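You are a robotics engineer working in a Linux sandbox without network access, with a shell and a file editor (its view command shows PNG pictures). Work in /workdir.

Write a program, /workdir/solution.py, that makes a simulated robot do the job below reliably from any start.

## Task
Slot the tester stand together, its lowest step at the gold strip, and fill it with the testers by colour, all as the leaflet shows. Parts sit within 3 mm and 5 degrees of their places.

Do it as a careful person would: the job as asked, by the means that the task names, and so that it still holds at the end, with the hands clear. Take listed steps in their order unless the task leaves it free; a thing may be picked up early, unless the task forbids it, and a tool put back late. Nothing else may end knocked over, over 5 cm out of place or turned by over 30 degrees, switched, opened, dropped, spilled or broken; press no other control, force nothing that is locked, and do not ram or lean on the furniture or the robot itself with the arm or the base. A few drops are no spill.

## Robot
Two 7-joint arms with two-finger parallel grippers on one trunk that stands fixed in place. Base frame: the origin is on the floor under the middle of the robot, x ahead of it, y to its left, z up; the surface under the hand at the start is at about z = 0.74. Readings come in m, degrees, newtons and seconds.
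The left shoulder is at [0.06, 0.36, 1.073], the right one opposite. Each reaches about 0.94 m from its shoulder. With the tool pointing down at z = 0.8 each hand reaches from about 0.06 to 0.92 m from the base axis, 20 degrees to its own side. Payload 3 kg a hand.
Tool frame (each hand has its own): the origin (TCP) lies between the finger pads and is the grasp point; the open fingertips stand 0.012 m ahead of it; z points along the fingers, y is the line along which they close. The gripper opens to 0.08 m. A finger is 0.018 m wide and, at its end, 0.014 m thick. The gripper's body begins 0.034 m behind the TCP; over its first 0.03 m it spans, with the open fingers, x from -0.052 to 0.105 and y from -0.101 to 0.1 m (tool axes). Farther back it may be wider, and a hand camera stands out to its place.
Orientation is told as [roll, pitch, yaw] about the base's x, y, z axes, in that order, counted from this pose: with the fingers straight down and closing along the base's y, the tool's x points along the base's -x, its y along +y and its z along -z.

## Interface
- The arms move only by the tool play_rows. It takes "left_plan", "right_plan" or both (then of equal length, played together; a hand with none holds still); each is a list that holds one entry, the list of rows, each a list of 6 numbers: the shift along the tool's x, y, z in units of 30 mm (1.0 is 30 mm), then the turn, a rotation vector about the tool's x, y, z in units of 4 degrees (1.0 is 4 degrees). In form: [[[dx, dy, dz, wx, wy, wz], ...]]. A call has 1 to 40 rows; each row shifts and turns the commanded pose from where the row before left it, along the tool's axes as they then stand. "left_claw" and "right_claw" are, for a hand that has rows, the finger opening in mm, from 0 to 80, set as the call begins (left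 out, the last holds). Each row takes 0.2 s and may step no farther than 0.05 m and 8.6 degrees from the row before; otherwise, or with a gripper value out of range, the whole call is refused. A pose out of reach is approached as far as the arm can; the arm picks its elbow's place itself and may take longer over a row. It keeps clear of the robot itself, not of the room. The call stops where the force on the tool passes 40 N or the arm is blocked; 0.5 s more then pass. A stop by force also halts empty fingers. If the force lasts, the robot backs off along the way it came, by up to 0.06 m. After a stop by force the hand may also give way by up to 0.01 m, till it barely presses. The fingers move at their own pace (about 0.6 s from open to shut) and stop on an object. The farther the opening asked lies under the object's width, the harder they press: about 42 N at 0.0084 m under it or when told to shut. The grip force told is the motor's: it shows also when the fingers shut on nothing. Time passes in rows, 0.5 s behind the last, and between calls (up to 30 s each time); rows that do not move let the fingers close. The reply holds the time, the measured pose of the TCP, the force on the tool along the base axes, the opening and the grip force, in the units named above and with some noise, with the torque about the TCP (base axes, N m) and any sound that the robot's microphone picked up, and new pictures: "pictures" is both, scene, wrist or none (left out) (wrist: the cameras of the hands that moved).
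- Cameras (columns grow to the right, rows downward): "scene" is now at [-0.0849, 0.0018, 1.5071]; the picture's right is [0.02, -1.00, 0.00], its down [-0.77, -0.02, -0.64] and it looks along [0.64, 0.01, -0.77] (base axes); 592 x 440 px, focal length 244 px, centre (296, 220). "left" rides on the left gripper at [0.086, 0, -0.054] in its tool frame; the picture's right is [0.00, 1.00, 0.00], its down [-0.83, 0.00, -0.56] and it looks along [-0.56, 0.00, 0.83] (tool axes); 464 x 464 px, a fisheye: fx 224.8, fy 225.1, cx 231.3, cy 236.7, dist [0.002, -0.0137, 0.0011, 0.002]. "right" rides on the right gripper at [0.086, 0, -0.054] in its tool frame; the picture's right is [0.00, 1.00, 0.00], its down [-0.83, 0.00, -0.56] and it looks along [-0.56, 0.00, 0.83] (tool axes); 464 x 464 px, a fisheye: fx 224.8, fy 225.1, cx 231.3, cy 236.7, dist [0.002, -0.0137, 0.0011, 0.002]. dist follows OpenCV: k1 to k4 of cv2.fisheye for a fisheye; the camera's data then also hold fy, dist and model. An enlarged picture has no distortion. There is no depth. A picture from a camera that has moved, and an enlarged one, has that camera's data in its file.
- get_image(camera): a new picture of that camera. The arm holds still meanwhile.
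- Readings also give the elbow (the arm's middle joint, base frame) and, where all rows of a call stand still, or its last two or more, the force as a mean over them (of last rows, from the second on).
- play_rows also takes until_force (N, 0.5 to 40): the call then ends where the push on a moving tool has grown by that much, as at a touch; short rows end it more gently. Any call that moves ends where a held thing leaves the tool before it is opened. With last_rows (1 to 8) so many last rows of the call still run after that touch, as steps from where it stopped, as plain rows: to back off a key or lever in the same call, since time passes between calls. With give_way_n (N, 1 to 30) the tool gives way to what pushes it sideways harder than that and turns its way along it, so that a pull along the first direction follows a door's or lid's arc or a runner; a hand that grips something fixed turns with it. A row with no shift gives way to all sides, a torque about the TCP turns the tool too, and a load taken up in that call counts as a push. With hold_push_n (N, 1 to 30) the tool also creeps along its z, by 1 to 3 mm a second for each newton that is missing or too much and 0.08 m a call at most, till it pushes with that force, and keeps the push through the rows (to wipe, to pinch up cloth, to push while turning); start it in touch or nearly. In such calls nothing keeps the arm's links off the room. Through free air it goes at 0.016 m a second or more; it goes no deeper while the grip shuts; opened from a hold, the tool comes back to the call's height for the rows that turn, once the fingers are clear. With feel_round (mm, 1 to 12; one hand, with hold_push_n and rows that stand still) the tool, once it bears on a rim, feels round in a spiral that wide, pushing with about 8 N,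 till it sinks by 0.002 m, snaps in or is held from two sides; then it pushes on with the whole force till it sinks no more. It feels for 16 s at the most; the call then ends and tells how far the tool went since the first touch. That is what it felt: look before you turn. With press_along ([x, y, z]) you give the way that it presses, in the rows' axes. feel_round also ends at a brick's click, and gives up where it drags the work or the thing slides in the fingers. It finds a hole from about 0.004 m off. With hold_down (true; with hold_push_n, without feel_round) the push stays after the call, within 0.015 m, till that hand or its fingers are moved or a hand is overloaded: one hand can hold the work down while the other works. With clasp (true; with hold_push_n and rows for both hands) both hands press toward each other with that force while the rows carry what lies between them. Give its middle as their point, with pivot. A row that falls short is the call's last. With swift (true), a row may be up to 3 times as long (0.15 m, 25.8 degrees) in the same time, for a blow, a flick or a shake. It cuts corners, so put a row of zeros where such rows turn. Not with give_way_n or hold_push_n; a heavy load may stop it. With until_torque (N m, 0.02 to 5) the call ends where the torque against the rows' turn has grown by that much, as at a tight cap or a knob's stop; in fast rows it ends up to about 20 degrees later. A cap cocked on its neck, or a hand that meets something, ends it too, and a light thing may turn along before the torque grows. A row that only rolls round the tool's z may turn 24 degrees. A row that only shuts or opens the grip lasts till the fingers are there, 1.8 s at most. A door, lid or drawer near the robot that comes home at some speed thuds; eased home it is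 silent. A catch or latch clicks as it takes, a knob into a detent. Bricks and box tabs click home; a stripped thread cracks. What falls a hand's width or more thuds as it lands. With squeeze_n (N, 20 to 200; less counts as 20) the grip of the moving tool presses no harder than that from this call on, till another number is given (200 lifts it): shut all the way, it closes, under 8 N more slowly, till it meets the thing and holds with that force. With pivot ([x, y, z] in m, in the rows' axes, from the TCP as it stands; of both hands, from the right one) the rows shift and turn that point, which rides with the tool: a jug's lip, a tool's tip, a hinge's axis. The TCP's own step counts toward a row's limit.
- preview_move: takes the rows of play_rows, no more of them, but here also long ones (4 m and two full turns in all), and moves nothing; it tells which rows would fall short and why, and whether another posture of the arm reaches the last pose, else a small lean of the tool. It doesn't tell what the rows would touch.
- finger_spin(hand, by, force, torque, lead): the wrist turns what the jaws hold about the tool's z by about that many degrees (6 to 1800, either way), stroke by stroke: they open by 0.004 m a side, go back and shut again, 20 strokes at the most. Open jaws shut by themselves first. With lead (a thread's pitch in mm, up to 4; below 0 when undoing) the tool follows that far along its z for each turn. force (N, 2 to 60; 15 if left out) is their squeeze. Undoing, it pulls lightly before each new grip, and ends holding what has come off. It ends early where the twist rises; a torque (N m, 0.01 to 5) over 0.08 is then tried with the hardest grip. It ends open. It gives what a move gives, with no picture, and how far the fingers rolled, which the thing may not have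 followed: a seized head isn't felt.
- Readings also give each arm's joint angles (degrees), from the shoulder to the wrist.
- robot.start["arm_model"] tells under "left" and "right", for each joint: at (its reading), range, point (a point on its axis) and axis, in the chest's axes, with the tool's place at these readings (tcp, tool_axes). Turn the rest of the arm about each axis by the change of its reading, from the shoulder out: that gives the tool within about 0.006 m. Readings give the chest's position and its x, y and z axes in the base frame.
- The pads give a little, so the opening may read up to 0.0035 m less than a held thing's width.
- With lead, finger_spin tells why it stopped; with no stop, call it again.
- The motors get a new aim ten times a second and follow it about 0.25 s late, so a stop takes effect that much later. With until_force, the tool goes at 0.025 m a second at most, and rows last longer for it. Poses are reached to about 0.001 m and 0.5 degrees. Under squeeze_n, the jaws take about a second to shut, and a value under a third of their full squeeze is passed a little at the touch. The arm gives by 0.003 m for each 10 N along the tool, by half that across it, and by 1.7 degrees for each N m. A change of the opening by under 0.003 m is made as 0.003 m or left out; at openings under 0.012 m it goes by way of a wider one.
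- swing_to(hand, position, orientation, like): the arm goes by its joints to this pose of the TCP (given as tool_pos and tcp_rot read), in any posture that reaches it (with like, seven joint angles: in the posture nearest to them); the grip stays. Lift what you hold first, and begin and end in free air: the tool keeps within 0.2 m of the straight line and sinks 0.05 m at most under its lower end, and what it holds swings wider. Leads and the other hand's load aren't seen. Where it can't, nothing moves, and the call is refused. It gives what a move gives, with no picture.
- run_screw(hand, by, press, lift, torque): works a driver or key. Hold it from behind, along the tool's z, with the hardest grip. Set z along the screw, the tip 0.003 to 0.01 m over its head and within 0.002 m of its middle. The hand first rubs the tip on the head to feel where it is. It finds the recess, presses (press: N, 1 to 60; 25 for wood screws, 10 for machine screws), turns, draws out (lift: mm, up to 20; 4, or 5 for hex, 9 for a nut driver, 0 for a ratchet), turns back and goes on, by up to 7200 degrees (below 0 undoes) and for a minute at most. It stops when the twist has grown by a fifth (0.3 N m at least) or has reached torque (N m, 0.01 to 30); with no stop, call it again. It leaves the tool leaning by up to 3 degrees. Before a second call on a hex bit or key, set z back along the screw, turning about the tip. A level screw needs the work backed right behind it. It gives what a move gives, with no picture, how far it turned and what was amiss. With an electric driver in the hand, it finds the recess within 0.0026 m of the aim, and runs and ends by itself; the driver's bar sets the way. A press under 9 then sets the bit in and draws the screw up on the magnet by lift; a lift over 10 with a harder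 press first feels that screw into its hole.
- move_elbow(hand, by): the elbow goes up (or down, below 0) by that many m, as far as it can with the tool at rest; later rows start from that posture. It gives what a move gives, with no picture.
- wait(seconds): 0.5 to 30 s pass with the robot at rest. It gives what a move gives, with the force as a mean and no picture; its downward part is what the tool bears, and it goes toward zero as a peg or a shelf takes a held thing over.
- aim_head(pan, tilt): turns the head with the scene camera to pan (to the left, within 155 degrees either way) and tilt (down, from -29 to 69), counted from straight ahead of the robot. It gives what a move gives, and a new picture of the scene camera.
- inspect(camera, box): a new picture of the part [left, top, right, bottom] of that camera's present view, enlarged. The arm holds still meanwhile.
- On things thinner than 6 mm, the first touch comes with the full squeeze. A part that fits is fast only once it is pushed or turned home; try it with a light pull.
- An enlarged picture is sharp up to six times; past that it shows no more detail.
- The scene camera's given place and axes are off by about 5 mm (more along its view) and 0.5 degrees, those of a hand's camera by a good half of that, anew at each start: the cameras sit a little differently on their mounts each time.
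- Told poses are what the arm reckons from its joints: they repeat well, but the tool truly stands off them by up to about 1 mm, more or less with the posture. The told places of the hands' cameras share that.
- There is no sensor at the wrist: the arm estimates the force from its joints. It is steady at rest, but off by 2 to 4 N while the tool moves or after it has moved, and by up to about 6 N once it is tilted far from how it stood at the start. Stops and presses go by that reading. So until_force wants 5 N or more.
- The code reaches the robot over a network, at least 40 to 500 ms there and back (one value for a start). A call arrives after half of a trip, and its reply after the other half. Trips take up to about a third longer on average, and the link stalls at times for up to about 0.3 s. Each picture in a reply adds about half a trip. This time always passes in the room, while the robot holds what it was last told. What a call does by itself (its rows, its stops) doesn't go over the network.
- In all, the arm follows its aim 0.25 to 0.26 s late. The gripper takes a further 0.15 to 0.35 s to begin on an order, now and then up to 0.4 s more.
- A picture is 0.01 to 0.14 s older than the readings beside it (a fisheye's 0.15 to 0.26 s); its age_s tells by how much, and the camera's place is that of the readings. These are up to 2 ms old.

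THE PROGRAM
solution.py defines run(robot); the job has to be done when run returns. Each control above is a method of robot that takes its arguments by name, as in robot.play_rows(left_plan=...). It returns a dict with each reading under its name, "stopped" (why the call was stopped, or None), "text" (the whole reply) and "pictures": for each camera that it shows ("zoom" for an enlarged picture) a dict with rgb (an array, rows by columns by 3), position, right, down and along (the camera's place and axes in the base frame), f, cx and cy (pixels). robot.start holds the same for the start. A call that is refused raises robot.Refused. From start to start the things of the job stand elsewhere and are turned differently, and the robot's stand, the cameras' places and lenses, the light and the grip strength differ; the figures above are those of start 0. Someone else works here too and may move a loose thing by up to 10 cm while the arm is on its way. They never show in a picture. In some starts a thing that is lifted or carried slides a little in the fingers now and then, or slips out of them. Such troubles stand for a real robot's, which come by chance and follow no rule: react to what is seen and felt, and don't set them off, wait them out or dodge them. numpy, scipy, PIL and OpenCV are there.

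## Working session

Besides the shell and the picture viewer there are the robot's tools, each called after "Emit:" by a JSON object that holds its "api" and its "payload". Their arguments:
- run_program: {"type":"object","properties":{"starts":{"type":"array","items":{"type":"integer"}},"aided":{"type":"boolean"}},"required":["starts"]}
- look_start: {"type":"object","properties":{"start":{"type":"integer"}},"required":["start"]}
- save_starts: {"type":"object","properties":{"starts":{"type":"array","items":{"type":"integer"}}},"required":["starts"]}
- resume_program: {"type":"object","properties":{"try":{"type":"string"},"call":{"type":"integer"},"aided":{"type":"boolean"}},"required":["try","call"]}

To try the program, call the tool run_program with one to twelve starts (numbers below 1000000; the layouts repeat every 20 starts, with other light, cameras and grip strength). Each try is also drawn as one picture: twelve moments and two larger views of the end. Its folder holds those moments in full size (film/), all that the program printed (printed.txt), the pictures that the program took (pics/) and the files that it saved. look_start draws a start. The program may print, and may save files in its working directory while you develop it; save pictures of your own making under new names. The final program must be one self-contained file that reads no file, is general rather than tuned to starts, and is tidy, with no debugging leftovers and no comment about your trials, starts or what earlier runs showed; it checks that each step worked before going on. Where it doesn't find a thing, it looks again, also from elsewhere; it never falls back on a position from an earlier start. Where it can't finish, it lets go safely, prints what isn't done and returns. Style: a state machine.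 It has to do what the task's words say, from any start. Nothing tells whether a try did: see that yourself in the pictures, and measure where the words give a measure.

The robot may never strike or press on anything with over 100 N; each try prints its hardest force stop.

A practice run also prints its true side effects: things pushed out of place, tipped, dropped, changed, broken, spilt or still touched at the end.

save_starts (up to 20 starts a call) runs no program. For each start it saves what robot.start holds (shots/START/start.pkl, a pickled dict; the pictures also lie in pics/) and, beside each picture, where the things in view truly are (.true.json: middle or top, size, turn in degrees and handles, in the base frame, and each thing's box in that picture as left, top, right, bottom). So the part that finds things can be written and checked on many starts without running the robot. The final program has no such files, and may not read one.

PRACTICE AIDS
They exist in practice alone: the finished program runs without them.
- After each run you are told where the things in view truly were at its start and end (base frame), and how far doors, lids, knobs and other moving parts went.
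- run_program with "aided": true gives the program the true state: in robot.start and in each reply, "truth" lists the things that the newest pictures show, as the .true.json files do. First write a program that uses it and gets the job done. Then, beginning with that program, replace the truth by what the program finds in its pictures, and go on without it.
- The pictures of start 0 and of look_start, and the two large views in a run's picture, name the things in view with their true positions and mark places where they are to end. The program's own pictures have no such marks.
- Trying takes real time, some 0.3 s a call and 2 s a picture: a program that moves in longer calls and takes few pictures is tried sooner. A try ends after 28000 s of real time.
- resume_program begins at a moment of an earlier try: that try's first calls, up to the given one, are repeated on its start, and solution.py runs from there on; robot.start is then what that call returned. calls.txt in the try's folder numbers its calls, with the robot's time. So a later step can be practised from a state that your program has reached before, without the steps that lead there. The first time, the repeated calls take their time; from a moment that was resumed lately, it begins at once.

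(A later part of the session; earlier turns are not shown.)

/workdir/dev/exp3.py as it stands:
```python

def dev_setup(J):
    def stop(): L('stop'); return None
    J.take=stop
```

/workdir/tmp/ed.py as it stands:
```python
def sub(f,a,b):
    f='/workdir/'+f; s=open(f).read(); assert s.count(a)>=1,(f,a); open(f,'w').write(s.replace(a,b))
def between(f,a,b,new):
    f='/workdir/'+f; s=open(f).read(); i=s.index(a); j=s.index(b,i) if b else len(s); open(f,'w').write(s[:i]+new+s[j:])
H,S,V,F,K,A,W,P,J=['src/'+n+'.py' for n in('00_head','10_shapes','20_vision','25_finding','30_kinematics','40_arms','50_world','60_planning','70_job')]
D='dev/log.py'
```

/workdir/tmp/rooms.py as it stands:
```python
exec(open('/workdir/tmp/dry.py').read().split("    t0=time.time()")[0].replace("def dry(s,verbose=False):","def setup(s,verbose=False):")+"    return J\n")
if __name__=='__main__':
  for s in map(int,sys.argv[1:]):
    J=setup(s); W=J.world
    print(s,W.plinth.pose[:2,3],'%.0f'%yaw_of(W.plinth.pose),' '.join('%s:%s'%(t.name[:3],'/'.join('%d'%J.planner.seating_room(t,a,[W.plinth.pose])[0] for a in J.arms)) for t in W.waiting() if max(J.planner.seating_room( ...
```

```bash
cd /workdir; cat dev/log.py dev/build.sh dev/resume.sh dev/sum.sh tmp/resume_state.py tmp/ed.py tmp/rooms.py tmp/dry.py tmp/crop.py dev/exp3.py dev/mont.py dev/dbg.py
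```

```text
# ===================== DEV LOGGING (not part of the final program) =====================
import time as _time, pickle as _pickle, traceback as _tb
_log=open('log.txt','w'); _J=[None]; _n=[0]; _fits=[]; _calls=[0]
np.set_printoptions(precision=1,suppress=True,linewidth=200)
def L(*a):
    t=_J[0].link.reply['time_s'] if _J[0] else 0
    print('%5.1f #%d'%(t,_calls[0]),*a,file=_log,flush=True)
def _six(p): return np.r_[p[:3,3],yaw_of(p)]
_NAMES={id(v):k for k,v in list(globals().items()) if isinstance(v,Shape)}
_fit_pose=fit_pose
def fit_pose(shape,views,pose,prior,blockers=(),pivot=np.eye(4),jumps=2):
    f=_fit_pose(shape,views,pose,prior,blockers,pivot,jumps)
    if len(views)==1 and hasattr(views[0],'tag'):
        L('      fit',_NAMES.get(id(shape),'group%d'%len(shape.solids)),'pr',prior[0],'d',change_of(inverse(pose@pivot)@f.pose@pivot),'q %.2f'%f.quality,f.count)
        v=views[0]
        if not hasattr(v,'ov'): v.ov=cv2.resize((v.rgb[...,::-1]*255).astype(np.uint8),None,fx=2,fy=2,interpolation=cv2.INTER_CUBIC)
        P,_=shape.edges(apply(inverse(f.pose),v.eye)); P=apply(f.pose,P); ok=np.ones(len(P),bool)
        for s in list(blockers)+v.hand: ok&=~s.hides(v.eye,P+unit(v.eye-P),-0.2)
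        for u in (v.pixels(P[ok])+0.5)*2-0.5:
            if 0<=u[0]<v.ov.shape[1]-1 and 0<=u[1]<v.ov.shape[0]-1: v.ov[int(u[1]+.5),int(u[0]+.5)]=(0,255,0) if f.quality>0.5 else (0,0,255)
        _dirty[v.tag]=v
    return f
_dirty={}
def _flush():
    for k,v in _dirty.items(): cv2.imwrite('ov_%03d.jpg'%k,v.ov,[1,88])
    _dirty.clear()
_look=Arm.look
def look(self,*a,**k):
    v=_look(self,*a,**k); v.tag=_calls[0]; L('   LOOK',self.side,v.tag); _snap(v); return v
Arm.look=look
def _snap(v):
    J=_J[0]; W=J.world
    st={'things':[(t.name,None if t.local is None else t.pose,getattr(t.parent,'name',getattr(t.parent,'side',None))) for t in W.things],
        'corr':{a.side:a.camera_correction for a in J.arms},'scene':J.scene_correction,'tools':{a.side:(a.pose,a.gap,a.joints) for a in J.arms},
        'truth':J.link.reply.get('truth')}
    _pickle.dump(st,open('st_%03d.pkl'%_calls[0],'wb'))
_call=Link.call
def call(self,control,**a):
    _flush(); _calls[0]+=1
    try: r=_call(self,control,**a)
    except Exception as e: L('   REFUSED',control,e); raise
    side=a.get('hand') or ('left' if 'left_plan' in a else 'right')
    if control!='aim_head':
        opt={k:v for k,v in a.items() if k in('until_force','hold_push_n','feel_round','left_claw','right_claw')}
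        extra=[l for l in r['text'].split('\n') if not l.startswith(('time_s','left_','right_','chest','head pan','stopped in')) and l.strip() and 'joints allow' not in l]
        L('   ',control[:5],side[0],len(a.get(side+'_plan',[[]])[0]),opt or '',np.array(r[side+'_tool_pos'])*1000,np.array(r[side+'_tcp_rot']),'F',np.array(r[side+'_contact_force']),'gap %.1f'%(r[side+'_finger_gap']*1000),('STOP '+r['stopped'].split('; the commanded')[0].split('): ')[-1][:90]) if r['stopped'] else '',' | '.join(extra)[:200])
    return r
Link.call=call
_close=Link.close_up
def close_up(self,p): _calls[0]+=1; return _close(self,p)
Link.close_up=close_up
_find=World.find
def find(self,thing,views,area=TABLE_AREA):
    r=_find(self,thing,views,area)
    if thing.looks is not None: L('   find',thing.name,r,_six(thing.pose) if r else '','near' if area!=TABLE_AREA else '')
    return r
World.find=find
_slide=Job.slide_in
def slide_in(self,plan,goal):
    home=goal@inverse(plan.thing.local); _miss[0]=-1
    r=_slide(self,plan,goal); L('   SLIDE',plan.thing.name,plan.arm.side[0],r,'end-home',plan.arm.pose[:3,3]-home[:3,3],'miss %.1f'%_miss[0],'fails',plan.thing.failures); return r
_miss=[0]; _tmiss=Thing.height_over
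def miss(self,a,b): _miss[0]=_tmiss(self,a,b); return _miss[0]
Thing.height_over=miss
_seated=World.is_seated
def is_seated(self,thing,views):
    r=_seated(self,thing,views); L('   SEATED',thing.name,r,'h %.1f'%_miss[0]); return r
World.is_seated=is_seated
_hold=World.measure_hold
def measure_hold(self,thing,view,*a):
    g=thing.grasped; r=_hold(self,thing,view,*a)
    if thing.local is not None and thing.grasped is not g: L('   SLID',thing.name,change_of(thing.grasped@inverse(g)))
    if not r: L('   HOLD False',thing.name)
    return r
World.measure_hold=measure_hold
Job.slide_in=slide_in
def _pname(p): return getattr(p,'name',getattr(p,'side',None))
def _save(J):
    st={'things':{t.name:(t.local,_pname(t.parent),t.failures) for t in J.world.things},'corr':[a.camera_correction for a in J.arms],
        'aim':[a.aim for a in J.arms],'scene':J.scene_correction,'table':J.world.table,'workplace':J.workplace,'calls':_calls[0],
        'start':{k:J.link.robot.start[k] for k in('arm_model','chest position','chest axes')}}
    _pickle.dump(st,open('job_%03d.pkl'%_calls[0],'wb'))
def _restore(robot,st):
    robot.start.update(st['start']); J=Job(robot); P={_pname(x):x for x in J.world.things+J.arms}; P[None]=None
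    for n,(l,p,f) in st['things'].items(): P[n].local,P[n].parent,P[n].grasped=l,P[p],l
    for a,c,m in zip(J.arms,st['corr'],st['aim']): a.camera_correction,a.aim=c,m
    J.scene_correction,J.world.table,J.workplace=st['scene'],st['table'],st['workplace']; _calls[0]=st['calls']
    J.survey=J.choose
    return J
def _wrap(name):
    f=getattr(Job,name)
    def g(self,*a,**k):
        p=self.plan; t=_time.process_time()
        L('STATE',name,*((p.thing.name,p.arm.side,'turn',p.turn,'grip',[i for i,x in enumerate(p.thing.grips) if x is p.grip],'seating',p.seating) if p and name in('take','put') else [getattr(x,'name','') for x in a[:1]]))
        if name=='choose': _save(self)
        r=f(self,*a,**k); _flush()
        if name=='survey': L('workplace',None if self.workplace is None else _six(self.workplace))
        return r
    setattr(Job,name,g)
_fc=fit_camera
def fit_camera(*a):
    c,f=_fc(*a); L('   camera',change_of(c),_six(f.pose),'q %.2f'%f.quality); return c,f
for _s in ('recover','set_aside','look_for','report','survey','choose','take','put','check','hand_over','finish','failed','search','draw_plinth','review','press_home','lost','lay_down'):
    if hasattr(Job,_s): _wrap(_s)
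def run(robot):
    _J[0]=_restore(robot,_pickle.loads(RESUME)) if 'RESUME' in globals() else Job(robot)
    if 'dev_setup' in globals(): dev_setup(_J[0])
    try: _J[0].run()
    except BaseException: L(_tb.format_exc()); raise
    finally: _flush()
#!/bin/bash
# usage: build.sh [extra dev files...]
cd /workdir; cat src/*.py "$@" > solution.py; python3 -c "import ast;ast.parse(open('solution.py').read())" && wc -l solution.py
#!/bin/bash
# usage: resume.sh runs/NNN_startS CALL [extra dev files]  -> builds a solution.py that goes on from that 'choose'
cd /workdir; python3 -c "import sys;print('RESUME=%r'%open('$1/job_%03d.pkl'%$2,'rb').read())" > tmp/resume_state.py; shift; shift; dev/build.sh dev/log.py tmp/resume_state.py "$@"
#!/bin/bash
# summary of the logs of run NNN
for d in /workdir/runs/$1_*; do echo "== $(basename $d) $(tail -1 $d/log.txt | cut -c1-12)"; grep -E "${2:-SLIDE.*False|SLID |SEATED.*False|HOLD|STOP the force on the tool passed|left the|STATE (failed|recover|search|draw|set_aside)|REFUSED|Traceback|Error|False *(near)?$|heard|sound|thud}" $d/log.txt | cut -c1-${3:-170} | head -${4:-25}; done
RESUME=b'\x80\x04\x95\x13\x1b\x00\x00\x00\x00\x00\x00}\x94(\x8c\x06things\x94}\x94(\x8c\x06plinth\x94\x8c\x16numpy._core.multiarray\x94\x8c\x0c_reconstruct\x94\x93\x94\x8c\x05numpy\x94\x8c\x07ndarray\x94\x93\x94K\x00\x85\x94C\x01b\x94\x87\x94R\x94(K\x01K\x04K\x04\x86\x94h\x07\x8c\x05dtype\x94\x93\x94\x8c\x02f8\x94\x89\x88\x87\x94R\x94(K\x03\x8c\x01<\x94NNNJ\xff\xff\xff\xffJ\xff\xff\xff\xffK\x00t\x94b\x89C\x80[\x0c]\xd2\xf2\x0b\x9f\xbfB~\xe6\xe1;\xfc\xef?\xd6\xabC\xd1\xaa\x18\xe2=\x07+r\xc6\t\x90\x86@B~\xe6\xe1;\xfc\xef\xbf[\x0c]\xd2\xf2\x0b\x9f\xbfj\x90\xe8\x14\xbb\x01\x00\xbe\x95\xa2E\xb4\xfe\xf7[@\xa1\xe2P\x06w\xb9\xff\xbd\x14e\x80\x82~\x07\xe4\xbd\x00\x00\x00\x00\x00\x00\xf0?\x0b{\x02\x00\x00\xf0\x87@\x00\x00\x00\x00\x00\x00\x00\x00\x00\x00\x00\x00\x00\x00\x00\x00\x00\x00\x00\x00\x00\x00\x00\x00\x00\x00\x00\x00\x00\x00\xf0?\x94t\x94bNK\x00\x87\x94\x8c\x04rack\x94h\x06h\tK\x00\x85\x94h\x0b\x87\x94R\x94(K\x01K\x04K\x04\x86\x94h\x13\x89C\x80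 \xaf\x81\xb1$\xc1\xee?\x8fm`\x13\x94\xae\xd1\xbfb\xb8\xea\xe1\x1e\x98\x04\xbe\xcc\xe3\xac\x01\x93\xbe\x86@\x8fm`\x13\x94\xae\xd1? \xaf\x81\xb1$\xc1\xee?W<|\xd2,L">\x9d\xf2\xf8!zpi\xc0X\x93\x88\x9b\xd4j\xab\xbdY\xecZ\xca\xff\x01#\xbe\x00\x00\x00\x00\x00\x00\xf0?^\xc5\x00\x00\x00\xc0\x87@\x00\x00\x00\x00\x00\x00\x00\x00\x00\x00\x00\x00\x00\x00\x00\x00\x00\x00\x00\x00\x00\x00\x00\x00\x00\x00\x00\x00\x00\x00\xf0?\x94t\x94bNK\x00\x87\x94\x8c\x07leaflet\x94h\x06h\tK\x00\x85\x94h\x0b\x87\x94R\x94(K\x01K\x04K\x04\x86\x94h\x13\x89C\x80\xdf\\\xb1J\x19\xfe\xef?JvbEh\x0f\x96\xbf\x0b\xd7\xbd\x07Q\xb9\xa2\xbd\x0e\xf5\x91RK\x93\x8b@HvbEh\x0f\x96?\xdf\\\xb1J\x19\xfe\xef?\x8e*\x01\xfc\x81\x83">\x04\x1b\x01\xbc\xc5lz@\x89\x91\xa9\x9b\x99\xd8\xc4\xbd\x8bb2\xa9\xcf\x82"\xbe\x01\x00\x00\x00\x00\x00\xf0?\xed\xde\xfd\xff\xff\x1f\x87@\x00\x00\x00\x00\x00\x00\x00\x00\x00\x00\x00\x00\x00\x00\x00\x00\x00\x00\x00\x00\x00\x00\x00\x00\x00\x00\x00\x00\x00\x00\xf0?\x94t\x94bNK\x00\x87\x94\x8c\nleft cheek\x94h\x06h\tK\x00\x85\x94h\x0b\x87\x94R\x94(K\x01K\x04K\x04\x86\x94h\x13\x89C\x80\x00\x00\x00\x00\x00\x00\xf0?\x00\x00\x00\x00\x00\x00\x00\x00\x00\x00\x00\x00\x00\x00\x00\x00\x00\x00\x00\x00\x00\x00\x00\x00\x00\x00\x00\x00\x00\x00\x00\x00\x00\x00\x00\x00\x00\x00\xf0?\x00\x00\x00\x00\x00\x00\x00\x00\x00\x00\x00\x00\x00\xc0R@\x00\x00\x00\x00\x00\x00\x00\x00\x00\x00\x00\x00\x00\x00\x00\x00\x00\x00\x00\x00\x00\x00\xf0?\x00\x00\x00\x00\x00\x00\x00\x00\x00\x00\x00\x00\x00\x00\x00\x00\x00\x00\x00\x00\x00\x00\x00\x00\x00\x00\x00\x00\x00\x00\x00\x00\x00\x00\x00\x00\x00\x00\xf0?\x94t\x94bh\x19K\x00\x87\x94\x8c\x0bright cheek\x94h\x06h\tK\x00\x85\x94h\x0b\x87\x94R\x94(K\x01K\x04K\x04\x86\x94h\x13\x89C\x80\x00\x00\x00\x00\x00\x00\xf0?\x00\x00\x00\x00\x00\x00\x00\x00\x00\x00\x00\x00\x00\x00\x00\x00\x00\x00\x00\x00\x00\x00\x00\x00\x00\x00\x00\x00\x00\x00\x00\x00\x00\x00\x00\x00\x00\x00\xf0?\x00\x00\x00\x00\x00\x00\x00\x00\x00\x00\x00\x00\x00\x009@\x00\x00\x00\x00\x00\x00\x00\x00\x00\x00\x00\x00\x00\x00\x00\x00\x00\x00\x00\x00\x00\x00\xf0?\x00\x00\x00\x00\x00\x00\x00\x00\x00\x00\x00\x00\x00\x00\x00\x00\x00\x00\x00\x00\x00\x00\x00\x00\x00\x00\x00\x00\x00\x00\x00\x00\x00\x00\x00\x00\x00\x00\xf0?\x94t\x94bh\x19K\x00\x87\x94\x8c\x0bcross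 brace\x94h\x06h\tK\x00\x85\x94h\x0b\x87\x94R\x94(K\x01K\x04K\x04\x86\x94h\x13\x89C\x80\x00\x00\x00\x00\x00\x00\xf0?\x00\x00\x00\x00\x00\x00\x00\x00\x00\x00\x00\x00\x00\x00\x00\x00\x00\x00\x00\x00\x00\x00\x00\x00\x00\x00\x00\x00\x00\x00\x00\x00\x00\x00\x00\x00\x00\x00\xf0?\x00\x00\x00\x00\x00\x00\x00\x00\x00\x00\x00\x00\x00\x009\xc0\x00\x00\x00\x00\x00\x00\x00\x00\x00\x00\x00\x00\x00\x00\x00\x00\x00\x00\x00\x00\x00\x00\xf0?\x00\x00\x00\x00\x00\x00,\xc0\x00\x00\x00\x00\x00\x00\x00\x00\x00\x00\x00\x00\x00\x00\x00\x00\x00\x00\x00\x00\x00\x00\x00\x00\x00\x00\x00\x00\x00\x00\xf0?\x94t\x94bh\x19K\x00\x87\x94\x8c\tpot shelf\x94h\x06h\tK\x00\x85\x94h\x0b\x87\x94R\x94(K\x01K\x04K\x04\x86\x94h\x13\x89C\x80L\x0ex,\x13\xff\xef?<\x003<\x07\xc7\x8e\xbf"\x19U\xb1\x17&\x1b\xbe\xf6\xe6h\xb9\xa5\xad\x85@<\x003<\x07\xc7\x8e?L\x0ex,\x13\xff\xef?y\xf9\xd8\x07\xd2\x97\xe6=\x84q$\xf3\xcc\xfby@\xe4A\xddWq\x1a\x1b>\xab\xc1r\xfa\xbc\xda\xe9\xbd\x01\x00\x00\x00\x00\x00\xf0?\xa3G\x00\x00\x00 \x87@\x00\x00\x00\x00\x00\x00\x00\x00\x00\x00\x00\x00\x00\x00\x00\x00\x00\x00\x00\x00\x00\x00\x00\x00\x00\x00\x00\x00\x00\x00\xf0?\x94t\x94bNK\x00\x87\x94\x8c\x0cmiddle shelf\x94h\x06h\tK\x00\x85\x94h\x0b\x87\x94R\x94(K\x01K\x04K\x04\x86\x94h\x13\x89C\x80\xb7R\xe0=\xf5\xff\xef?\xbb\x82[\x1cf=j\xbf~gg\xb6\x9e.\x1b\xbe\x9f`\x16\xb0+Z\x85@\xc8\x82[\x1cf=j?\xb7R\xe0=\xf5\xff\xef?,\x902\xbfX\xd4\xd3=\xe2\x88\xafK\x90\x9f~@\xc0\x94\xadi\x91-\x1b>\xa0\xdb\x82\x9d\xf28\xd5\xbd\x00\x00\x00\x00\x00\x00\xf0?U\xb3\x00\x00\x00 \x87@\x00\x00\x00\x00\x00\x00\x00\x00\x00\x00\x00\x00\x00\x00\x00\x00\x00\x00\x00\x00\x00\x00\x00\x00\x00\x00\x00\x00\x00\x00\xf0?\x94t\x94bNK\x00\x87\x94\x8c\ttop shelf\x94h\x06h\tK\x00\x85\x94h\x0b\x87\x94R\x94(K\x01K\x04K\x04\x86\x94h\x13\x89C\x80\xc0\xde\xd9\x08\xa8\xfb\xef?F\xb2m\xa5\xbd\xab\xa0\xbf\xed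,l\x88\xa6\x14\x1c\xbe0_\xcfm\xd4\x92\x85@F\xb2m\xa5\xbd\xab\xa0?\xc0\xde\xd9\x08\xa8\xfb\xef?J\x81\xe4\xa3\xaf\xaf\xc4\xbd\xfa\xcbi\x88\xd7ws@|\x0f41:\x16\x1c>Y$\xfa\x83^*\xb1\xbd\x00\x00\x00\x00\x00\x00\xf0?J\xb7\x00\x00\x00 \x87@\x00\x00\x00\x00\x00\x00\x00\x00\x00\x00\x00\x00\x00\x00\x00\x00\x00\x00\x00\x00\x00\x00\x00\x00\x00\x00\x00\x00\x00\x00\xf0?\x94t\x94bNK\x00\x87\x94\x8c\x0bheader sign\x94h\x06h\tK\x00\x85\x94h\x0b\x87\x94R\x94(K\x01K\x04K\x04\x86\x94h\x13\x89C\x80\x00\x00\x00\x00\x00\x00\xf0?\x00\x00\x00\x00\x00\x00\x00\x00\x00\x00\x00\x00\x00\x00\x00\x00\x00\x00\x00\x00\x00\x00\x00\x00\x00\x00\x00\x00\x00\x00\x00\x00\x00\x00\x00\x00\x00\x00\xf0?\x00\x00\x00\x00\x00\x00\x00\x00\x00\x00\x00\x00\x00\xc0R\xc0\x00\x00\x00\x00\x00\x00\x00\x00\x00\x00\x00\x00\x00\x00\x00\x00\x00\x00\x00\x00\x00\x00\xf0?\x00\x00\x00\x00\x00\x00,\xc0\x00\x00\x00\x00\x00\x00\x00\x00\x00\x00\x00\x00\x00\x00\x00\x00\x00\x00\x00\x00\x00\x00\x00\x00\x00\x00\x00\x00\x00\x00\xf0?\x94t\x94bh\x19K\x00\x87\x94\x8c\npink spray\x94h\x06h\tK\x00\x85\x94h\x0b\x87\x94R\x94(K\x01K\x04K\x04\x86\x94h\x13\x89C\x80\x00\x00\x00\x00\x00\x00\xf0?O&\xef\xb5\x1f\x1c%\xbdU\x0c|A\x0b|\xf1\xbdo\x11\xef@P"\x83@\xf7\x15o\xd2\x1d\x1c%=\x00\x00\x00\x00\x00\x00\xf0?\x91]\x02M+\xa7\xeb\xbdH\xa99\'\xa1%\x82@\xe7\x0c|A\x0b|\xf1=\x1f\\\x02M+\xa7\xeb=\x00\x00\x00\x00\x00\x00\xf0?N\xe4\xff\xff\xff\x1f\x87@\x00\x00\x00\x00\x00\x00\x00\x00\x00\x00\x00\x00\x00\x00\x00\x00\x00\x00\x00\x00\x00\x00\x00\x00\x00\x00\x00\x00\x00\x00\xf0?\x94t\x94bNK\x00\x87\x94\x8c\x0cpurple spray\x94h\x06h\tK\x00\x85\x94h\x0b\x87\x94R\x94(K\x01K\x04K\x04\x86\x94h\x13\x89C\x80\x00\x00\x00\x00\x00\x00\xf0?\xb9x\x93\x8c\xd2>+\xbd\xf3\xc2\xc3\x80qO\xd9\xbdy\xd7\x942Z\x90{@\xfd\xc8\x99F\xd5>+=\x00\x00\x00\x00\x00\x00\xf0?!\xe9\xba\x88"\x94\x0b>\xe1\xc0YN_Gj\xc05\xb7\xc3\x80qO\xd9=M\xe9\xba\x88"\x94\x0b\xbe\x00\x00\x00\x00\x00\x00\xf0?\xed\xb4\xff\xff\xff\x1f\x87@\x00\x00\x00\x00\x00\x00\x00\x00\x00\x00\x00\x00\x00\x00\x00\x00\x00\x00\x00\x00\x00\x00\x00\x00\x00\x00\x00\x00\x00\x00\xf0?\x94t\x94bNK\x00\x87\x94\x8c\nteal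 spray\x94h\x06h\tK\x00\x85\x94h\x0b\x87\x94R\x94(K\x01K\x04K\x04\x86\x94h\x13\x89C\x80\x00\x00\x00\x00\x00\x00\xf0?\x06\x18_\xb9\xa7\xba-\xbd^\x0e\xca?/\xfc\xe8\xbd\xba\xdcM\x13F\xf7~@@p\xc2x\xa8\xba-=\x00\x00\x00\x00\x00\x00\xf0?eu\xbdo\xee\xa3\xde=\xf3_\x84a\x9dgx@z\r\xca?/\xfc\xe8=Kx\xbdo\xee\xa3\xde\xbd\x00\x00\x00\x00\x00\x00\xf0?\xc2\xf6\xff\xff\xff\x1f\x87@\x00\x00\x00\x00\x00\x00\x00\x00\x00\x00\x00\x00\x00\x00\x00\x00\x00\x00\x00\x00\x00\x00\x00\x00\x00\x00\x00\x00\x00\x00\xf0?\x94t\x94bNK\x00\x87\x94\x8c\x0bblack spray\x94h\x06h\tK\x00\x85\x94h\x0b\x87\x94R\x94(K\x01K\x04K\x04\x86\x94h\x13\x89C\x80\x00\x00\x00\x00\x00\x00\xf0?_\xc3\xd2{\xc2\x9a\xd0\xbc0\x860\xb7Wg\xd4\xbdD\x0e\x8b\xb1pAe@\xa34\x04s\xc4\x9a\xd0<\x00\x00\x00\x00\x00\x00\xf0?\xa3\x94\x8b\xe1p\xa9\xb8=\xf7\xdb\xfdw\x15\xe3v@.\x860\xb7Wg\xd4=\xb9\x94\x8b\xe1p\xa9\xb8\xbd\x00\x00\x00\x00\x00\x00\xf0?\xf2\xe4\xff\xff\xff\x1f\x87@\x00\x00\x00\x00\x00\x00\x00\x00\x00\x00\x00\x00\x00\x00\x00\x00\x00\x00\x00\x00\x00\x00\x00\x00\x00\x00\x00\x00\x00\x00\xf0?\x94t\x94bNK\x00\x87\x94\x8c\rbrown dropper\x94h\x06h\tK\x00\x85\x94h\x0b\x87\x94R\x94(K\x01K\x04K\x04\x86\x94h\x13\x89C\x80\x00\x00\x00\x00\x00\x00\xf0?\x96.\x1a\x19\x0eD+\xbdO#}\x0cR\x99\x05\xbe\xaf\x04\xf8\xf8bL\x88@\xbc0*\xe8\x10D+=\x00\x00\x00\x00\x00\x00\xf0?\xff\xb6b\xa2S\xa5\xe0=,\x1f\xe50\xee\'\x82@\x17#}\x0cR\x99\x05>\x99\xbbb\xa2S\xa5\xe0\xbd\x00\x00\x00\x00\x00\x00\xf0?4g\xff\xff\xff\x1f\x87@\x00\x00\x00\x00\x00\x00\x00\x00\x00\x00\x00\x00\x00\x00\x00\x00\x00\x00\x00\x00\x00\x00\x00\x00\x00\x00\x00\x00\x00\x00\xf0?\x94t\x94bNK\x00\x87\x94\x8c\x0bred dropper\x94h\x06h\tK\x00\x85\x94h\x0b\x87\x94R\x94(K\x01K\x04K\x04\x86\x94h\x13\x89C\x80\x00\x00\x00\x00\x00\x00\xf0?\x7f\xa8\xad>\xc8$/\xbd\xb5\xf3\xd8\x16\x02[\x03\xbe\xd2\x91\x85 |1\x7f@u\x11-{\xd8$/=\x00\x00\x00\x00\x00\x00\xf0?\xd5\xe9uW\xd7\xd7\n>\xa6\xd8\x91f\'ea\xc0\x13\xf2\xd8\x16\x02[\x03>\x03\xebuW\xd7\xd7\n\xbe\x00\x00\x00\x00\x00\x00\xf0?5n\xff\xff\xff\x1f\x87@\x00\x00\x00\x00\x00\x00\x00\x00\x00\x00\x00\x00\x00\x00\x00\x00\x00\x00\x00\x00\x00\x00\x00\x00\x00\x00\x00\x00\x00\x00\xf0?\x94t\x94bNK\x00\x87\x94\x8c\x0eorange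 dropper\x94h\x06h\tK\x00\x85\x94h\x0b\x87\x94R\x94(K\x01K\x04K\x04\x86\x94h\x13\x89C\x80\x00\x00\x00\x00\x00\x00\xf0?\x9c\xcc\xfb\x12\x8a\xbaA\xbd\x11i\x81I\xca\xfc\x15\xbe\xe9\xe1%\x9a\x97\x84}@/\x0e\x8c\xc7\x95\xbaA=\x00\x00\x00\x00\x00\x00\xf0?\xb1I\x9c\x92\x1f\t\x11>\xac\xa1\x9f\xae\x04\xd2<\xc0\xb6f\x81I\xca\xfc\x15>\xbdL\x9c\x92\x1f\t\x11\xbe\x00\x00\x00\x00\x00\x00\xf0?}\x1f\xf8\xff\xff\x1f\x87@\x00\x00\x00\x00\x00\x00\x00\x00\x00\x00\x00\x00\x00\x00\x00\x00\x00\x00\x00\x00\x00\x00\x00\x00\x00\x00\x00\x00\x00\x00\xf0?\x94t\x94bNK\x00\x87\x94\x8c\x0cblue dropper\x94h\x06h\tK\x00\x85\x94h\x0b\x87\x94R\x94(K\x01K\x04K\x04\x86\x94h\x13\x89C\x80\x00\x00\x00\x00\x00\x00\xf0?\xacG\xee\x14\xa9%7\xbdu\r!6\x07\x14\x02\xbe\x95\xc60\x1a\xe6Tz@\xf4\xc2u\xb3\xa7%7=\x00\x00\x00\x00\x00\x00\xf0?\x07O8rb\x8d\xe3\xbd;p\xc3\xca\x82ov@\xe7\r!6\x07\x14\x02>}H8rb\x8d\xe3=\x00\x00\x00\x00\x00\x00\xf0?\x1cs\xff\xff\xff\x1f\x87@\x00\x00\x00\x00\x00\x00\x00\x00\x00\x00\x00\x00\x00\x00\x00\x00\x00\x00\x00\x00\x00\x00\x00\x00\x00\x00\x00\x00\x00\x00\xf0?\x94t\x94bNK\x00\x87\x94\x8c\twhite pot\x94h\x06h\tK\x00\x85\x94h\x0b\x87\x94R\x94(K\x01K\x04K\x04\x86\x94h\x13\x89C\x80\x00\x00\x00\x00\x00\x00\xf0?\x00\x00\x00\x00\x00\x00\x00\x00\x00\x00\x00\x00\x00\x00\x00\x00\x00\x00\x00\x00\x00\xd0{@\x00\x00\x00\x00\x00\x00\x00\x00\x00\x00\x00\x00\x00\x00\xf0?\x00\x00\x00\x00\x00\x00\x00\x00\x00\x00\x00\x00\x00\x00Y@\x00\x00\x00\x00\x00\x00\x00\x00\x00\x00\x00\x00\x00\x00\x00\x00\x00\x00\x00\x00\x00\x00\xf0?\x00\x00\x00\x00\x00 \x87@\x00\x00\x00\x00\x00\x00\x00\x00\x00\x00\x00\x00\x00\x00\x00\x00\x00\x00\x00\x00\x00\x00\x00\x00\x00\x00\x00\x00\x00\x00\xf0?\x94t\x94bNK\x00\x87\x94\x8c\nyellow pot\x94h\x06h\tK\x00\x85\x94h\x0b\x87\x94R\x94(K\x01K\x04K\x04\x86\x94h\x13\x89C\x80\x00\x00\x00\x00\x00\x00\xf0?<*\x1f\x85\xc9\x98?\xbd\xd6\x1d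)0\xff4\xe9\xbdT\x1c\xdb\xba\xa4\xf7z@\xc8\x03\x8dV\xc9\x98?=\x00\x00\x00\x00\x00\x00\xf0?M\xa5\xc9\xec\x82\x8f\xcd\xbd\x87\x00;\xa4\xe0Op@\xc0\x1e)0\xff4\xe9=\xdb\x98\xc9\xec\x82\x8f\xcd=\x00\x00\x00\x00\x00\x00\xf0?\xb3\xfd\xfe\xff\xff\x1f\x87@\x00\x00\x00\x00\x00\x00\x00\x00\x00\x00\x00\x00\x00\x00\x00\x00\x00\x00\x00\x00\x00\x00\x00\x00\x00\x00\x00\x00\x00\x00\xf0?\x94t\x94bNK\x00\x87\x94\x8c\tgreen pot\x94h\x06h\tK\x00\x85\x94h\x0b\x87\x94R\x94(K\x01K\x04K\x04\x86\x94h\x13\x89C\x80\x00\x00\x00\x00\x00\x00\xf0?\xa0&C\xaa\x0b\x80&\xbdM\xe6\x05\xa7\xa5\xf3\xd4=\xa6\xb2]\x1d\xfa\xc9|@\x02\xb6\x04\x04\x0b\x80&=\x00\x00\x00\x00\x00\x00\xf0?\xef\xf3\t\x05\n\xbd\xef=\xe8\xfbFI\x08\x02u\xc0\x17\xe9\x05\xa7\xa5\xf3\xd4\xbdy\xf3\t\x05\n\xbd\xef\xbd\x00\x00\x00\x00\x00\x00\xf0?\xc4\x7f\xff\xff\xff\x1f\x87@\x00\x00\x00\x00\x00\x00\x00\x00\x00\x00\x00\x00\x00\x00\x00\x00\x00\x00\x00\x00\x00\x00\x00\x00\x00\x00\x00\x00\x00\x00\xf0?\x94t\x94bNK\x00\x87\x94u\x8c\x04corr\x94]\x94(h\x06h\tK\x00\x85\x94h\x0b\x87\x94R\x94(K\x01K\x04K\x04\x86\x94h\x13\x89C\x80\xab\xe2\xed)\xfe\xff\xef?\x98\xf3\x04[\xfb\tM?\xb8\x08\x80\xc4\xf4\x19P\xbf\x87\xcahXy\xde\xfd?\x02\xfc\xcf?\xff\xe3L\xbf\xcd\xf7\xdd\x02\xe9\xff\xef?~\xeel(\xe5\xd5r?\xe5\x15\x91\xafPz\xe1?t\xd1\x11\xeb\x00+P?\xe4\xfb\xd0|\xfb\xd4r\xbf,RG\xd0\xe8\xff\xef?\xbc\xa2\x9c\xdf\xcb\xe7\x07\xc0\x00\x00\x00\x00\x00\x00\x00\x00\x00\x00\x00\x00\x00\x00\x00\x00\x00\x00\x00\x00\x00\x00\x00\x00\x00\x00\x00\x00\x00\x00\xf0?\x94t\x94bh\x06h\tK\x00\x85\x94h\x0b\x87\x94R\x94(K\x01K\x04K\x04\x86\x94h\x13\x89C\x80\xa5\xc1\xcd\xff\xfc\xff\xef?\x9c\xf6\x1b\xe0\xa9\xa7Z?|\xcd\xf9\xc9\tc>\xbf\x16\xe6\xa9V\xf8-\x0c@NM^u\xc4\xa3Z\xbf\x89\xc4\x03\x0c\xf9\xff\xef?\xc1$\xc2t\x97[`?9\x1f\x19\x8e\x90\n\xfb\xbfn\x9aF\xaf\x83\x99>?[\x82b,\x01Z`\xbf\x1d\x1a\xfb\x97\xfb\xff\xef?\nJ77\xc3\xaa\n\xc0\x00\x00\x00\x00\x00\x00\x00\x00\x00\x00\x00\x00\x00\x00\x00\x00\x00\x00\x00\x00\x00\x00\x00\x00\x00\x00\x00\x00\x00\x00\xf0?\x94t\x94be\x8c\x03aim\x94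]\x94(h\x06h\tK\x00\x85\x94h\x0b\x87\x94R\x94(K\x01K\x04K\x04\x86\x94h\x13\x89C\x80\x00\x00\x00\x00\x00\x00\xf0\xbf\x00\x00\x00\x00\x00\x00\x00\x00\x07\\\x143&\xa6\xa1<\x00\x00\x00\x00\x00\x80v@\x00\x00\x00\x00\x00\x00\x00\x00\x00\x00\x00\x00\x00\x00\xf0?\x00\x00\x00\x00\x00\x00\x00\x00\x00\x00\x00\x00\x00\xc0\x82@\x07\\\x143&\xa6\xa1\xbc\x00\x00\x00\x00\x00\x00\x00\x00\x00\x00\x00\x00\x00\x00\xf0\xbf\x00\x00\x00\x00\x00\xa8\x91@\x00\x00\x00\x00\x00\x00\x00\x00\x00\x00\x00\x00\x00\x00\x00\x00\x00\x00\x00\x00\x00\x00\x00\x00\x00\x00\x00\x00\x00\x00\xf0?\x94t\x94bh\x06h\tK\x00\x85\x94h\x0b\x87\x94R\x94(K\x01K\x04K\x04\x86\x94h\x13\x89C\x80\xaf\xc18#0\xf4\xed\xbf\x1f\xeb%\x10p\x98\\?\xb5+\xea\x95\x90\x84\xd6?\x9a\x99\x99\x99\x99\xc9{@\x95\x97:\x95]\xc4Z?c\x8eL\xce\xfc\xff\xef?\xd63{\x0fE\x1fD\xbf\x9a\x99\x99\x99\x99\xf9X@\x136Q\xd5\x92\x84\xd6\xbf\x00\x00\x00\x00\x00\x00\x00\x00^s\xa3 3\xf4\xed\xbf\x9a\x99\x99\x99\x99\xd1\x89@\x00\x00\x00\x00\x00\x00\x00\x00\x00\x00\x00\x00\x00\x00\x00\x00\x00\x00\x00\x00\x00\x00\x00\x00\x00\x00\x00\x00\x00\x00\xf0?\x94t\x94be\x8c\x05scene\x94h\x06h\tK\x00\x85\x94h\x0b\x87\x94R\x94(K\x01K\x04K\x04\x86\x94h\x13\x89C\x80@Hx\x86\xff\xff\xef?\x13vJ=\xfc@D\xbfV2\xb5P\xa3l1\xbf\xef\x05x\x1a\xfe\xb1\xd7\xbfO\xd3\x95\xf1I=D?~3\xfc\xba\xfc\xff\xef?\x87\x12UJ\x86\x1a[\xbf\xc3\x9e\xd6\xd2c\x86\x10@\x14f\x91\'\xc9}1?\xff\x00\x0f\x8f\xd5\x19[?m\rk\x0e\xfd\xff\xef?\x1b^_u{\x9a\xdb?\x00\x00\x00\x00\x00\x00\x00\x00\x00\x00\x00\x00\x00\x00\x00\x00\x00\x00\x00\x00\x00\x00\x00\x00\x00\x00\x00\x00\x00\x00\xf0?\x94t\x94b\x8c\x05table\x94h\x06h\tK\x00\x85\x94h\x0b\x87\x94R\x94(K\x01K\tK\x01K\x02\x87\x94h\x10\x8c\x02f4\x94\x89\x88\x87\x94R\x94(K\x03h\x14NNNJ\xff\xff\xff\xffJ\xff\xff\xff\xffK\x00t\x94b\x89CH\x00\x80yD\x00\x00;D\x00\x00\xc3C\x00\x00;D\x00\x00\xbbC\x00\x009D\x00\x00\xbbC\x00\x00\x0c\xc4\x00\x00\xbdC\x00\x00\x0e\xc4\x00\x00\xc3C\x00\x00\x11\xc4\x00\x80>D\x00\x00\x12\xc4\x00\x80pD\x00\x00\x12\xc4\x00\x80yD\x00\x00\x11\xc4\x94t\x94b\x8c\tworkplace\x94h\x06h\tK\x00\x85\x94h\x0b\x87\x94R\x94(K\x01K\x04K\x04\x86\x94h\x13\x89C\x80[\x0c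]\xd2\xf2\x0b\x9f\xbfB~\xe6\xe1;\xfc\xef?\xd6\xabC\xd1\xaa\x18\xe2=\x07+r\xc6\t\xb0\x84@B~\xe6\xe1;\xfc\xef\xbf[\x0c]\xd2\xf2\x0b\x9f\xbfj\x90\xe8\x14\xbb\x01\x00\xbe\x95\xa2E\xb4\xfe\xf7V@\xa1\xe2P\x06w\xb9\xff\xbd\x14e\x80\x82~\x07\xe4\xbd\x00\x00\x00\x00\x00\x00\xf0?\x0b{\x02\x00\x00\xf0\x87@\x00\x00\x00\x00\x00\x00\x00\x00\x00\x00\x00\x00\x00\x00\x00\x00\x00\x00\x00\x00\x00\x00\x00\x00\x00\x00\x00\x00\x00\x00\xf0?\x94t\x94b\x8c\x05calls\x94K \x8c\x05start\x94}\x94(\x8c\tarm_model\x94}\x94(\x8c\x04left\x94}\x94(\x8c\x02at\x94]\x94(G?\xfcz\xe1G\xae\x14{G\xc0B\x0c\xcc\xcc\xcc\xcc\xcdG\xbf\xeeffffffG@c\x9e\xb8Q\xeb\x85\x1fG\xbf\xe4(\xf5\xc2\x8f\\)G@M\x8b\x85\x1e\xb8Q\xecG?\xf6\x14z\xe1G\xae\x14e\x8c\x05range\x94]\x94(]\x94(G\xc0d\x80\x00\x00\x00\x00\x00G@d\x80\x00\x00\x00\x00\x00e]\x94(G\xc0X\xc0\x00\x00\x00\x00\x00G@X\xc0\x00\x00\x00\x00\x00e]\x94(G\xc0d\x80\x00\x00\x00\x00\x00G@d\x80\x00\x00\x00\x00\x00e]\x94(G@\x18\x00\x00\x00\x00\x00\x00G@e\xc0\x00\x00\x00\x00\x00e]\x94(G\xc0d\x80\x00\x00\x00\x00\x00G@d\x80\x00\x00\x00\x00\x00e]\x94(G\xc0@\x80\x00\x00\x00\x00\x00G@f`\x00\x00\x00\x00\x00e]\x94(G\xc0j \x00\x00\x00\x00\x00G@]\xc0\x00\x00\x00\x00\x00ee\x8c\x05point\x94]\x94(]\x94(G?\xae\xb8Q\xeb\x85\x1e\xb8G?\xd7\n=p\xa3\xd7\nG\x00\x00\x00\x00\x00\x00\x00\x00e]\x94(G?\xae\xb8Q\xeb\x85\x1e\xb8G?\xd7\n=p\xa3\xd7\nG\x00\x00\x00\x00\x00\x00\x00\x00e]\x94(G\xbf\xc0$\x0bx\x03F\xdcG?\xd7iDg8\x1d~G?\xd0V\xd5\xcf\xaa\xcd\x9fe]\x94(G\xbf\xaei\xadB\xc3\xc9\xefG?\xd7]\xccc\xf1A G?\xd3s\x18\xfcPH\x17e]\x94(G?\xd3\xfe\\\x91\xd1N<G?\xd6\xde\x00\xd1\xb7\x17YG?\xc6\xbe\xdf\xa4?\xe5\xc9e]\x94(G?\xd3\xfe\\\x91\xd1N<G?\xd6\xde\x00\xd1\xb7\x17YG?\xc6\xbe\xdf\xa4?\xe5\xc9e]\x94(G?\xd9\xa1\xca\xc0\x83\x12oG?\xd6\xbb\x98\xc7\xe2\x82AG?\xb2\x1f\xf2\xe4\x8e\x8aree\x8c\x04axis\x94]\x94(]\x94(G\x00\x00\x00\x00\x00\x00\x00\x00G\x00\x00\x00\x00\x00\x00\x00\x00G\xbf\xf0\x00\x00\x00\x00\x00\x00e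]\x94(G?\x9f\xbev\xc8\xb49XG?\xef\xfb\xe7l\x8bC\x96G\x00\x00\x00\x00\x00\x00\x00\x00e]\x94(G?\xe2\xd8D\xd0\x13\xa9*G\xbf\x92\xbd<6\x114\x05G\xbf\xe9\xdb"\xd0\xe5`Be]\x94(G?\x92\x05\xbc\x01\xa3n/G?\xef\xfe\\\x91\xd1N<G\xbf\x84\x12\x05\xbc\x01\xa3ne]\x94(G\xbf\xebv_\xd8\xad\xab\x9fG?\x94\x95\x18*\x990\xbeG?\xe0j~\xf9\xdb"\xd1e]\x94(G?\x97\xc1\xbd\xa5\x11\x9c\xe0G?\xef\xfd\x8a\xda\xb9\xf5ZG\xbf:6\xe2\xeb\x1cC-e]\x94(G\xbfJ6\xe2\xeb\x1cC-G?:6\xe2\xeb\x1cC-G?\xf0\x00\x00\x00\x00\x00\x00ee\x8c\x06slides\x94]\x94(\x89\x89\x89\x89\x89\x89\x89e\x8c\x03tcp\x94]\x94(G?\xd9\xa3n.\xb1\xc43G?\xd6\xbb\x98\xc7\xe2\x82AG\xbf\x9d\xe6\x9a\xd4,<\x9fe\x8c\ttool_axes\x94]\x94(]\x94(G\xbf\xf0\x00\x00\x00\x00\x00\x00G\xbfM}\xbfH\x7f\xcb\x92G\xbfJ6\xe2\xeb\x1cC-e]\x94(G\xbfM}\xbfH\x7f\xcb\x92G?\xf0\x00\x00\x00\x00\x00\x00G\xbf:6\xe2\xeb\x1cC-e]\x94(G?J6\xe2\xeb\x1cC-G\xbf:6\xe2\xeb\x1cC-G\xbf\xf0\x00\x00\x00\x00\x00\x00eeu\x8c\x05right\x94}\x94(h\xf5]\x94(G@B\x17\n=p\xa3\xd7G\xc0\'\xb333333G@\x16\xeb\x85\x1e\xb8Q\xecG@`\xf2\xe1G\xae\x14{G?\xf5\xc2\x8f\\(\xf5\xc3G@L \x00\x00\x00\x00\x00G@D\x83\xd7\n=p\xa4eh\xf7]\x94(]\x94(G\xc0d\x80\x00\x00\x00\x00\x00G@d\x80\x00\x00\x00\x00\x00e]\x94(G\xc0X\xc0\x00\x00\x00\x00\x00G@X\xc0\x00\x00\x00\x00\x00e]\x94(G\xc0d\x80\x00\x00\x00\x00\x00G@d\x80\x00\x00\x00\x00\x00e]\x94(G@\x18\x00\x00\x00\x00\x00\x00G@e\xc0\x00\x00\x00\x00\x00e]\x94(G\xc0d\x80\x00\x00\x00\x00\x00G@d\x80\x00\x00\x00\x00\x00e]\x94(G\xc0@\x80\x00\x00\x00\x00\x00G@f`\x00\x00\x00\x00\x00e]\x94(G\xc0j \x00\x00\x00\x00\x00G@]\xc0\x00\x00\x00\x00\x00eej\x00\x01\x00\x00]\x94(]\x94(G?\xae\xb8Q\xeb\x85\x1e\xb8G\xbf\xd7\n=p\xa3\xd7\nG\x00\x00\x00\x00\x00\x00\x00\x00e]\x94(G?\xae\xb8Q\xeb\x85\x1e\xb8G\xbf\xd7\n=p\xa3\xd7\nG\x00\x00\x00\x00\x00\x00\x00\x00e]\x94(G?\x7f!-w1\x8f\xc5G\xbf\xd9}\xbfH\x7f\xcb\x92G?\xd3\xcb\x92:)\xc7ze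]\x94(G?\xb1N;\xcd5\xa8XG\xbf\xd6\x07_o\xd2\x1f\xf3G?\xd4\xde\xd2\x88\xcep;e]\x94(G?\xd5\xdei\xadB\xc3\xcaG\xbf\xbakP\xb0\xf2{\xb3G?\xc7.H\xe8\xa7\x1d\xe7e]\x94(G?\xd5\xdei\xadB\xc3\xcaG\xbf\xbakP\xb0\xf2{\xb3G?\xc7.H\xe8\xa7\x1d\xe7e]\x94(G?\xda\x1eOv_\xd8\xaeG\xbf\xa7K\xc6\xa7\xef\x9d\xb2G?\xb2\xf1\xa9\xfb\xe7l\x8beej\t\x01\x00\x00]\x94(]\x94(G\x00\x00\x00\x00\x00\x00\x00\x00G\x00\x00\x00\x00\x00\x00\x00\x00G?\xf0\x00\x00\x00\x00\x00\x00e]\x94(G\xbf\xe2\xe4\x8e\x8aq\xdejG?\xe9\xd3\xc3a\x13@OG\x00\x00\x00\x00\x00\x00\x00\x00e]\x94(G\xbf\xc55\xa8Xy=\xd9G\xbf\xbf\x06\xf6\x94Fs\x82G?\xefQ\x82\xa9\x93\x0b\xe1e]\x94(G\xbf\xe5RT`\xaad\xc3G?\xe7\xdaQ\x19\xce\x07_G\xbf\x94\xfd\xf3\xb6E\xa1\xcbe]\x94(G?\xe4\x12\x05\xbc\x01\xa3nG?\xe1s\x18\xfcPH\x17G\xbf\xe1\xccc\xf1A \\e]\x94(G\xbf\xe5\x02\x0cI\xba^5G?\xe8#9\xc0\xeb\xed\xfaG\xbfF\xf0\x06\x8d\xb8\xba\xc7e]\x94(G\x00\x00\x00\x00\x00\x00\x00\x00G\xbfPbM\xd2\xf1\xa9\xfcG\xbf\xf0\x00\x00\x00\x00\x00\x00eej\x12\x01\x00\x00]\x94(\x89\x89\x89\x89\x89\x89\x89ej\x14\x01\x00\x00]\x94(G?\xda\x1eOv_\xd8\xaeG\xbf\xa7X\xe2\x19e+\xd4G\xbf\x9a\x9f\xbev\xc8\xb49ej\x16\x01\x00\x00]\x94(]\x94(G\xbf\xf0\x00\x00\x00\x00\x00\x00G\xbf\x1a6\xe2\xeb\x1cC-G\x00\x00\x00\x00\x00\x00\x00\x00e]\x94(G\xbf\x1a6\xe2\xeb\x1cC-G?\xf0\x00\x00\x00\x00\x00\x00G\xbfPbM\xd2\xf1\xa9\xfce]\x94(G\x00\x00\x00\x00\x00\x00\x00\x00G\xbfPbM\xd2\xf1\xa9\xfcG\xbf\xf0\x00\x00\x00\x00\x00\x00eeuu\x8c\x0echest position\x94]\x94(G\x80\x00\x00\x00\x00\x00\x00\x00G?\x1a6\xe2\xeb\x1cC-G?\xf1*\x990\xbe\r\xede\x8c\nchest axes\x94]\x94(]\x94(G?\xf0\x00\x00\x00\x00\x00\x00G\x00\x00\x00\x00\x00\x00\x00\x00G\x00\x00\x00\x00\x00\x00\x00\x00e]\x94(G\x00\x00\x00\x00\x00\x00\x00\x00G?\xf0\x00\x00\x00\x00\x00\x00G\x00\x00\x00\x00\x00\x00\x00\x00e]\x94(G\x00\x00\x00\x00\x00\x00\x00\x00G\x00\x00\x00\x00\x00\x00\x00\x00G?\xf0\x00\x00\x00\x00\x00\x00eeuu.'
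< truncated lines 123-207 >
...e: mont.py out cols size files...
out,cols,size=sys.argv[1],int(sys.argv[2]),int(sys.argv[3])
ims=[]
for f in sys.argv[4:]:
    rot=f.endswith(':r'); f=f[:-2] if rot else f
    i=cv2.imread(f)
    if rot: i=np.ascontiguousarray(i[::-1,::-1])
    i=cv2.resize(i,(size,int(size*i.shape[0]/i.shape[1])),interpolation=cv2.INTER_AREA if size<i.shape[1] else cv2.INTER_CUBIC)
    cv2.putText(i,f.split('/')[-1][:-4],(3,14),0,0.45,(0,0,255),1)
    ims.append(i)
rows=[]
for k in range(0,len(ims),cols):
    r=ims[k:k+cols];h=max(i.shape[0] for i in r)
    r=[np.pad(i,((0,h-i.shape[0]),(0,0),(0,0))) for i in r]
    while len(r)<cols: r.append(r[0]*0)
    rows.append(np.hstack(r))
cv2.imwrite(out,np.vstack(rows))
import sys,glob,json,pickle
exec(''.join(open(f).read() for f in sorted(glob.glob('/workdir/src/*.py'))))
def load(f):
    z=json.load(open(f[:-4]+'.json'));z['rgb']=cv2.imread(f)[...,::-1];return z
def overlay(view,items,scale=2,blockers=(),im=None):
    if im is None: im=cv2.resize((view.rgb[...,::-1]*255).astype(np.uint8),None,fx=scale,fy=scale,interpolation=cv2.INTER_CUBIC)
    for shape,pose,col in items:
        P,_=shape.edges(apply(inverse(pose),view.eye)); P=apply(pose,P)
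        ok=np.ones(len(P),bool)
        for s in list(blockers)+view.hand: ok&=~s.hides(view.eye,P+unit(view.eye-P),-0.2)
        for u in (view.pixels(P[ok])+0.5)*scale-0.5:
            if 0<=u[0]<im.shape[1]-1 and 0<=u[1]<im.shape[0]-1: im[int(u[1]+.5),int(u[0]+.5)]=col
    return im
def tpose(t,dz):
    return shift(*(np.array(t['centre'])*1000+[0,0,dz]))@turn(z=t['yaw'])
def truth(s):
    T=json.load(open(f'/workdir/shots/{s%20}/pics/000_scene.true.json'))['things']
    N=['plinth','cheek1','cheek2','brace','sign','white','yellow','green','pshelf','brown','red','orange','blue','bshelf','pink','purple']
    dz={'plinth':13,'cheek1':-60.5,'cheek2':-60.5,'brace':-20,'sign':-55,'pshelf':-6,'bshelf':-6}
    out={n:tpose(t,dz.get(n,0)) for n,t in zip(N,T)}
    for n in out:
        if n not in dz: out[n][2,3]=740
    return out
```

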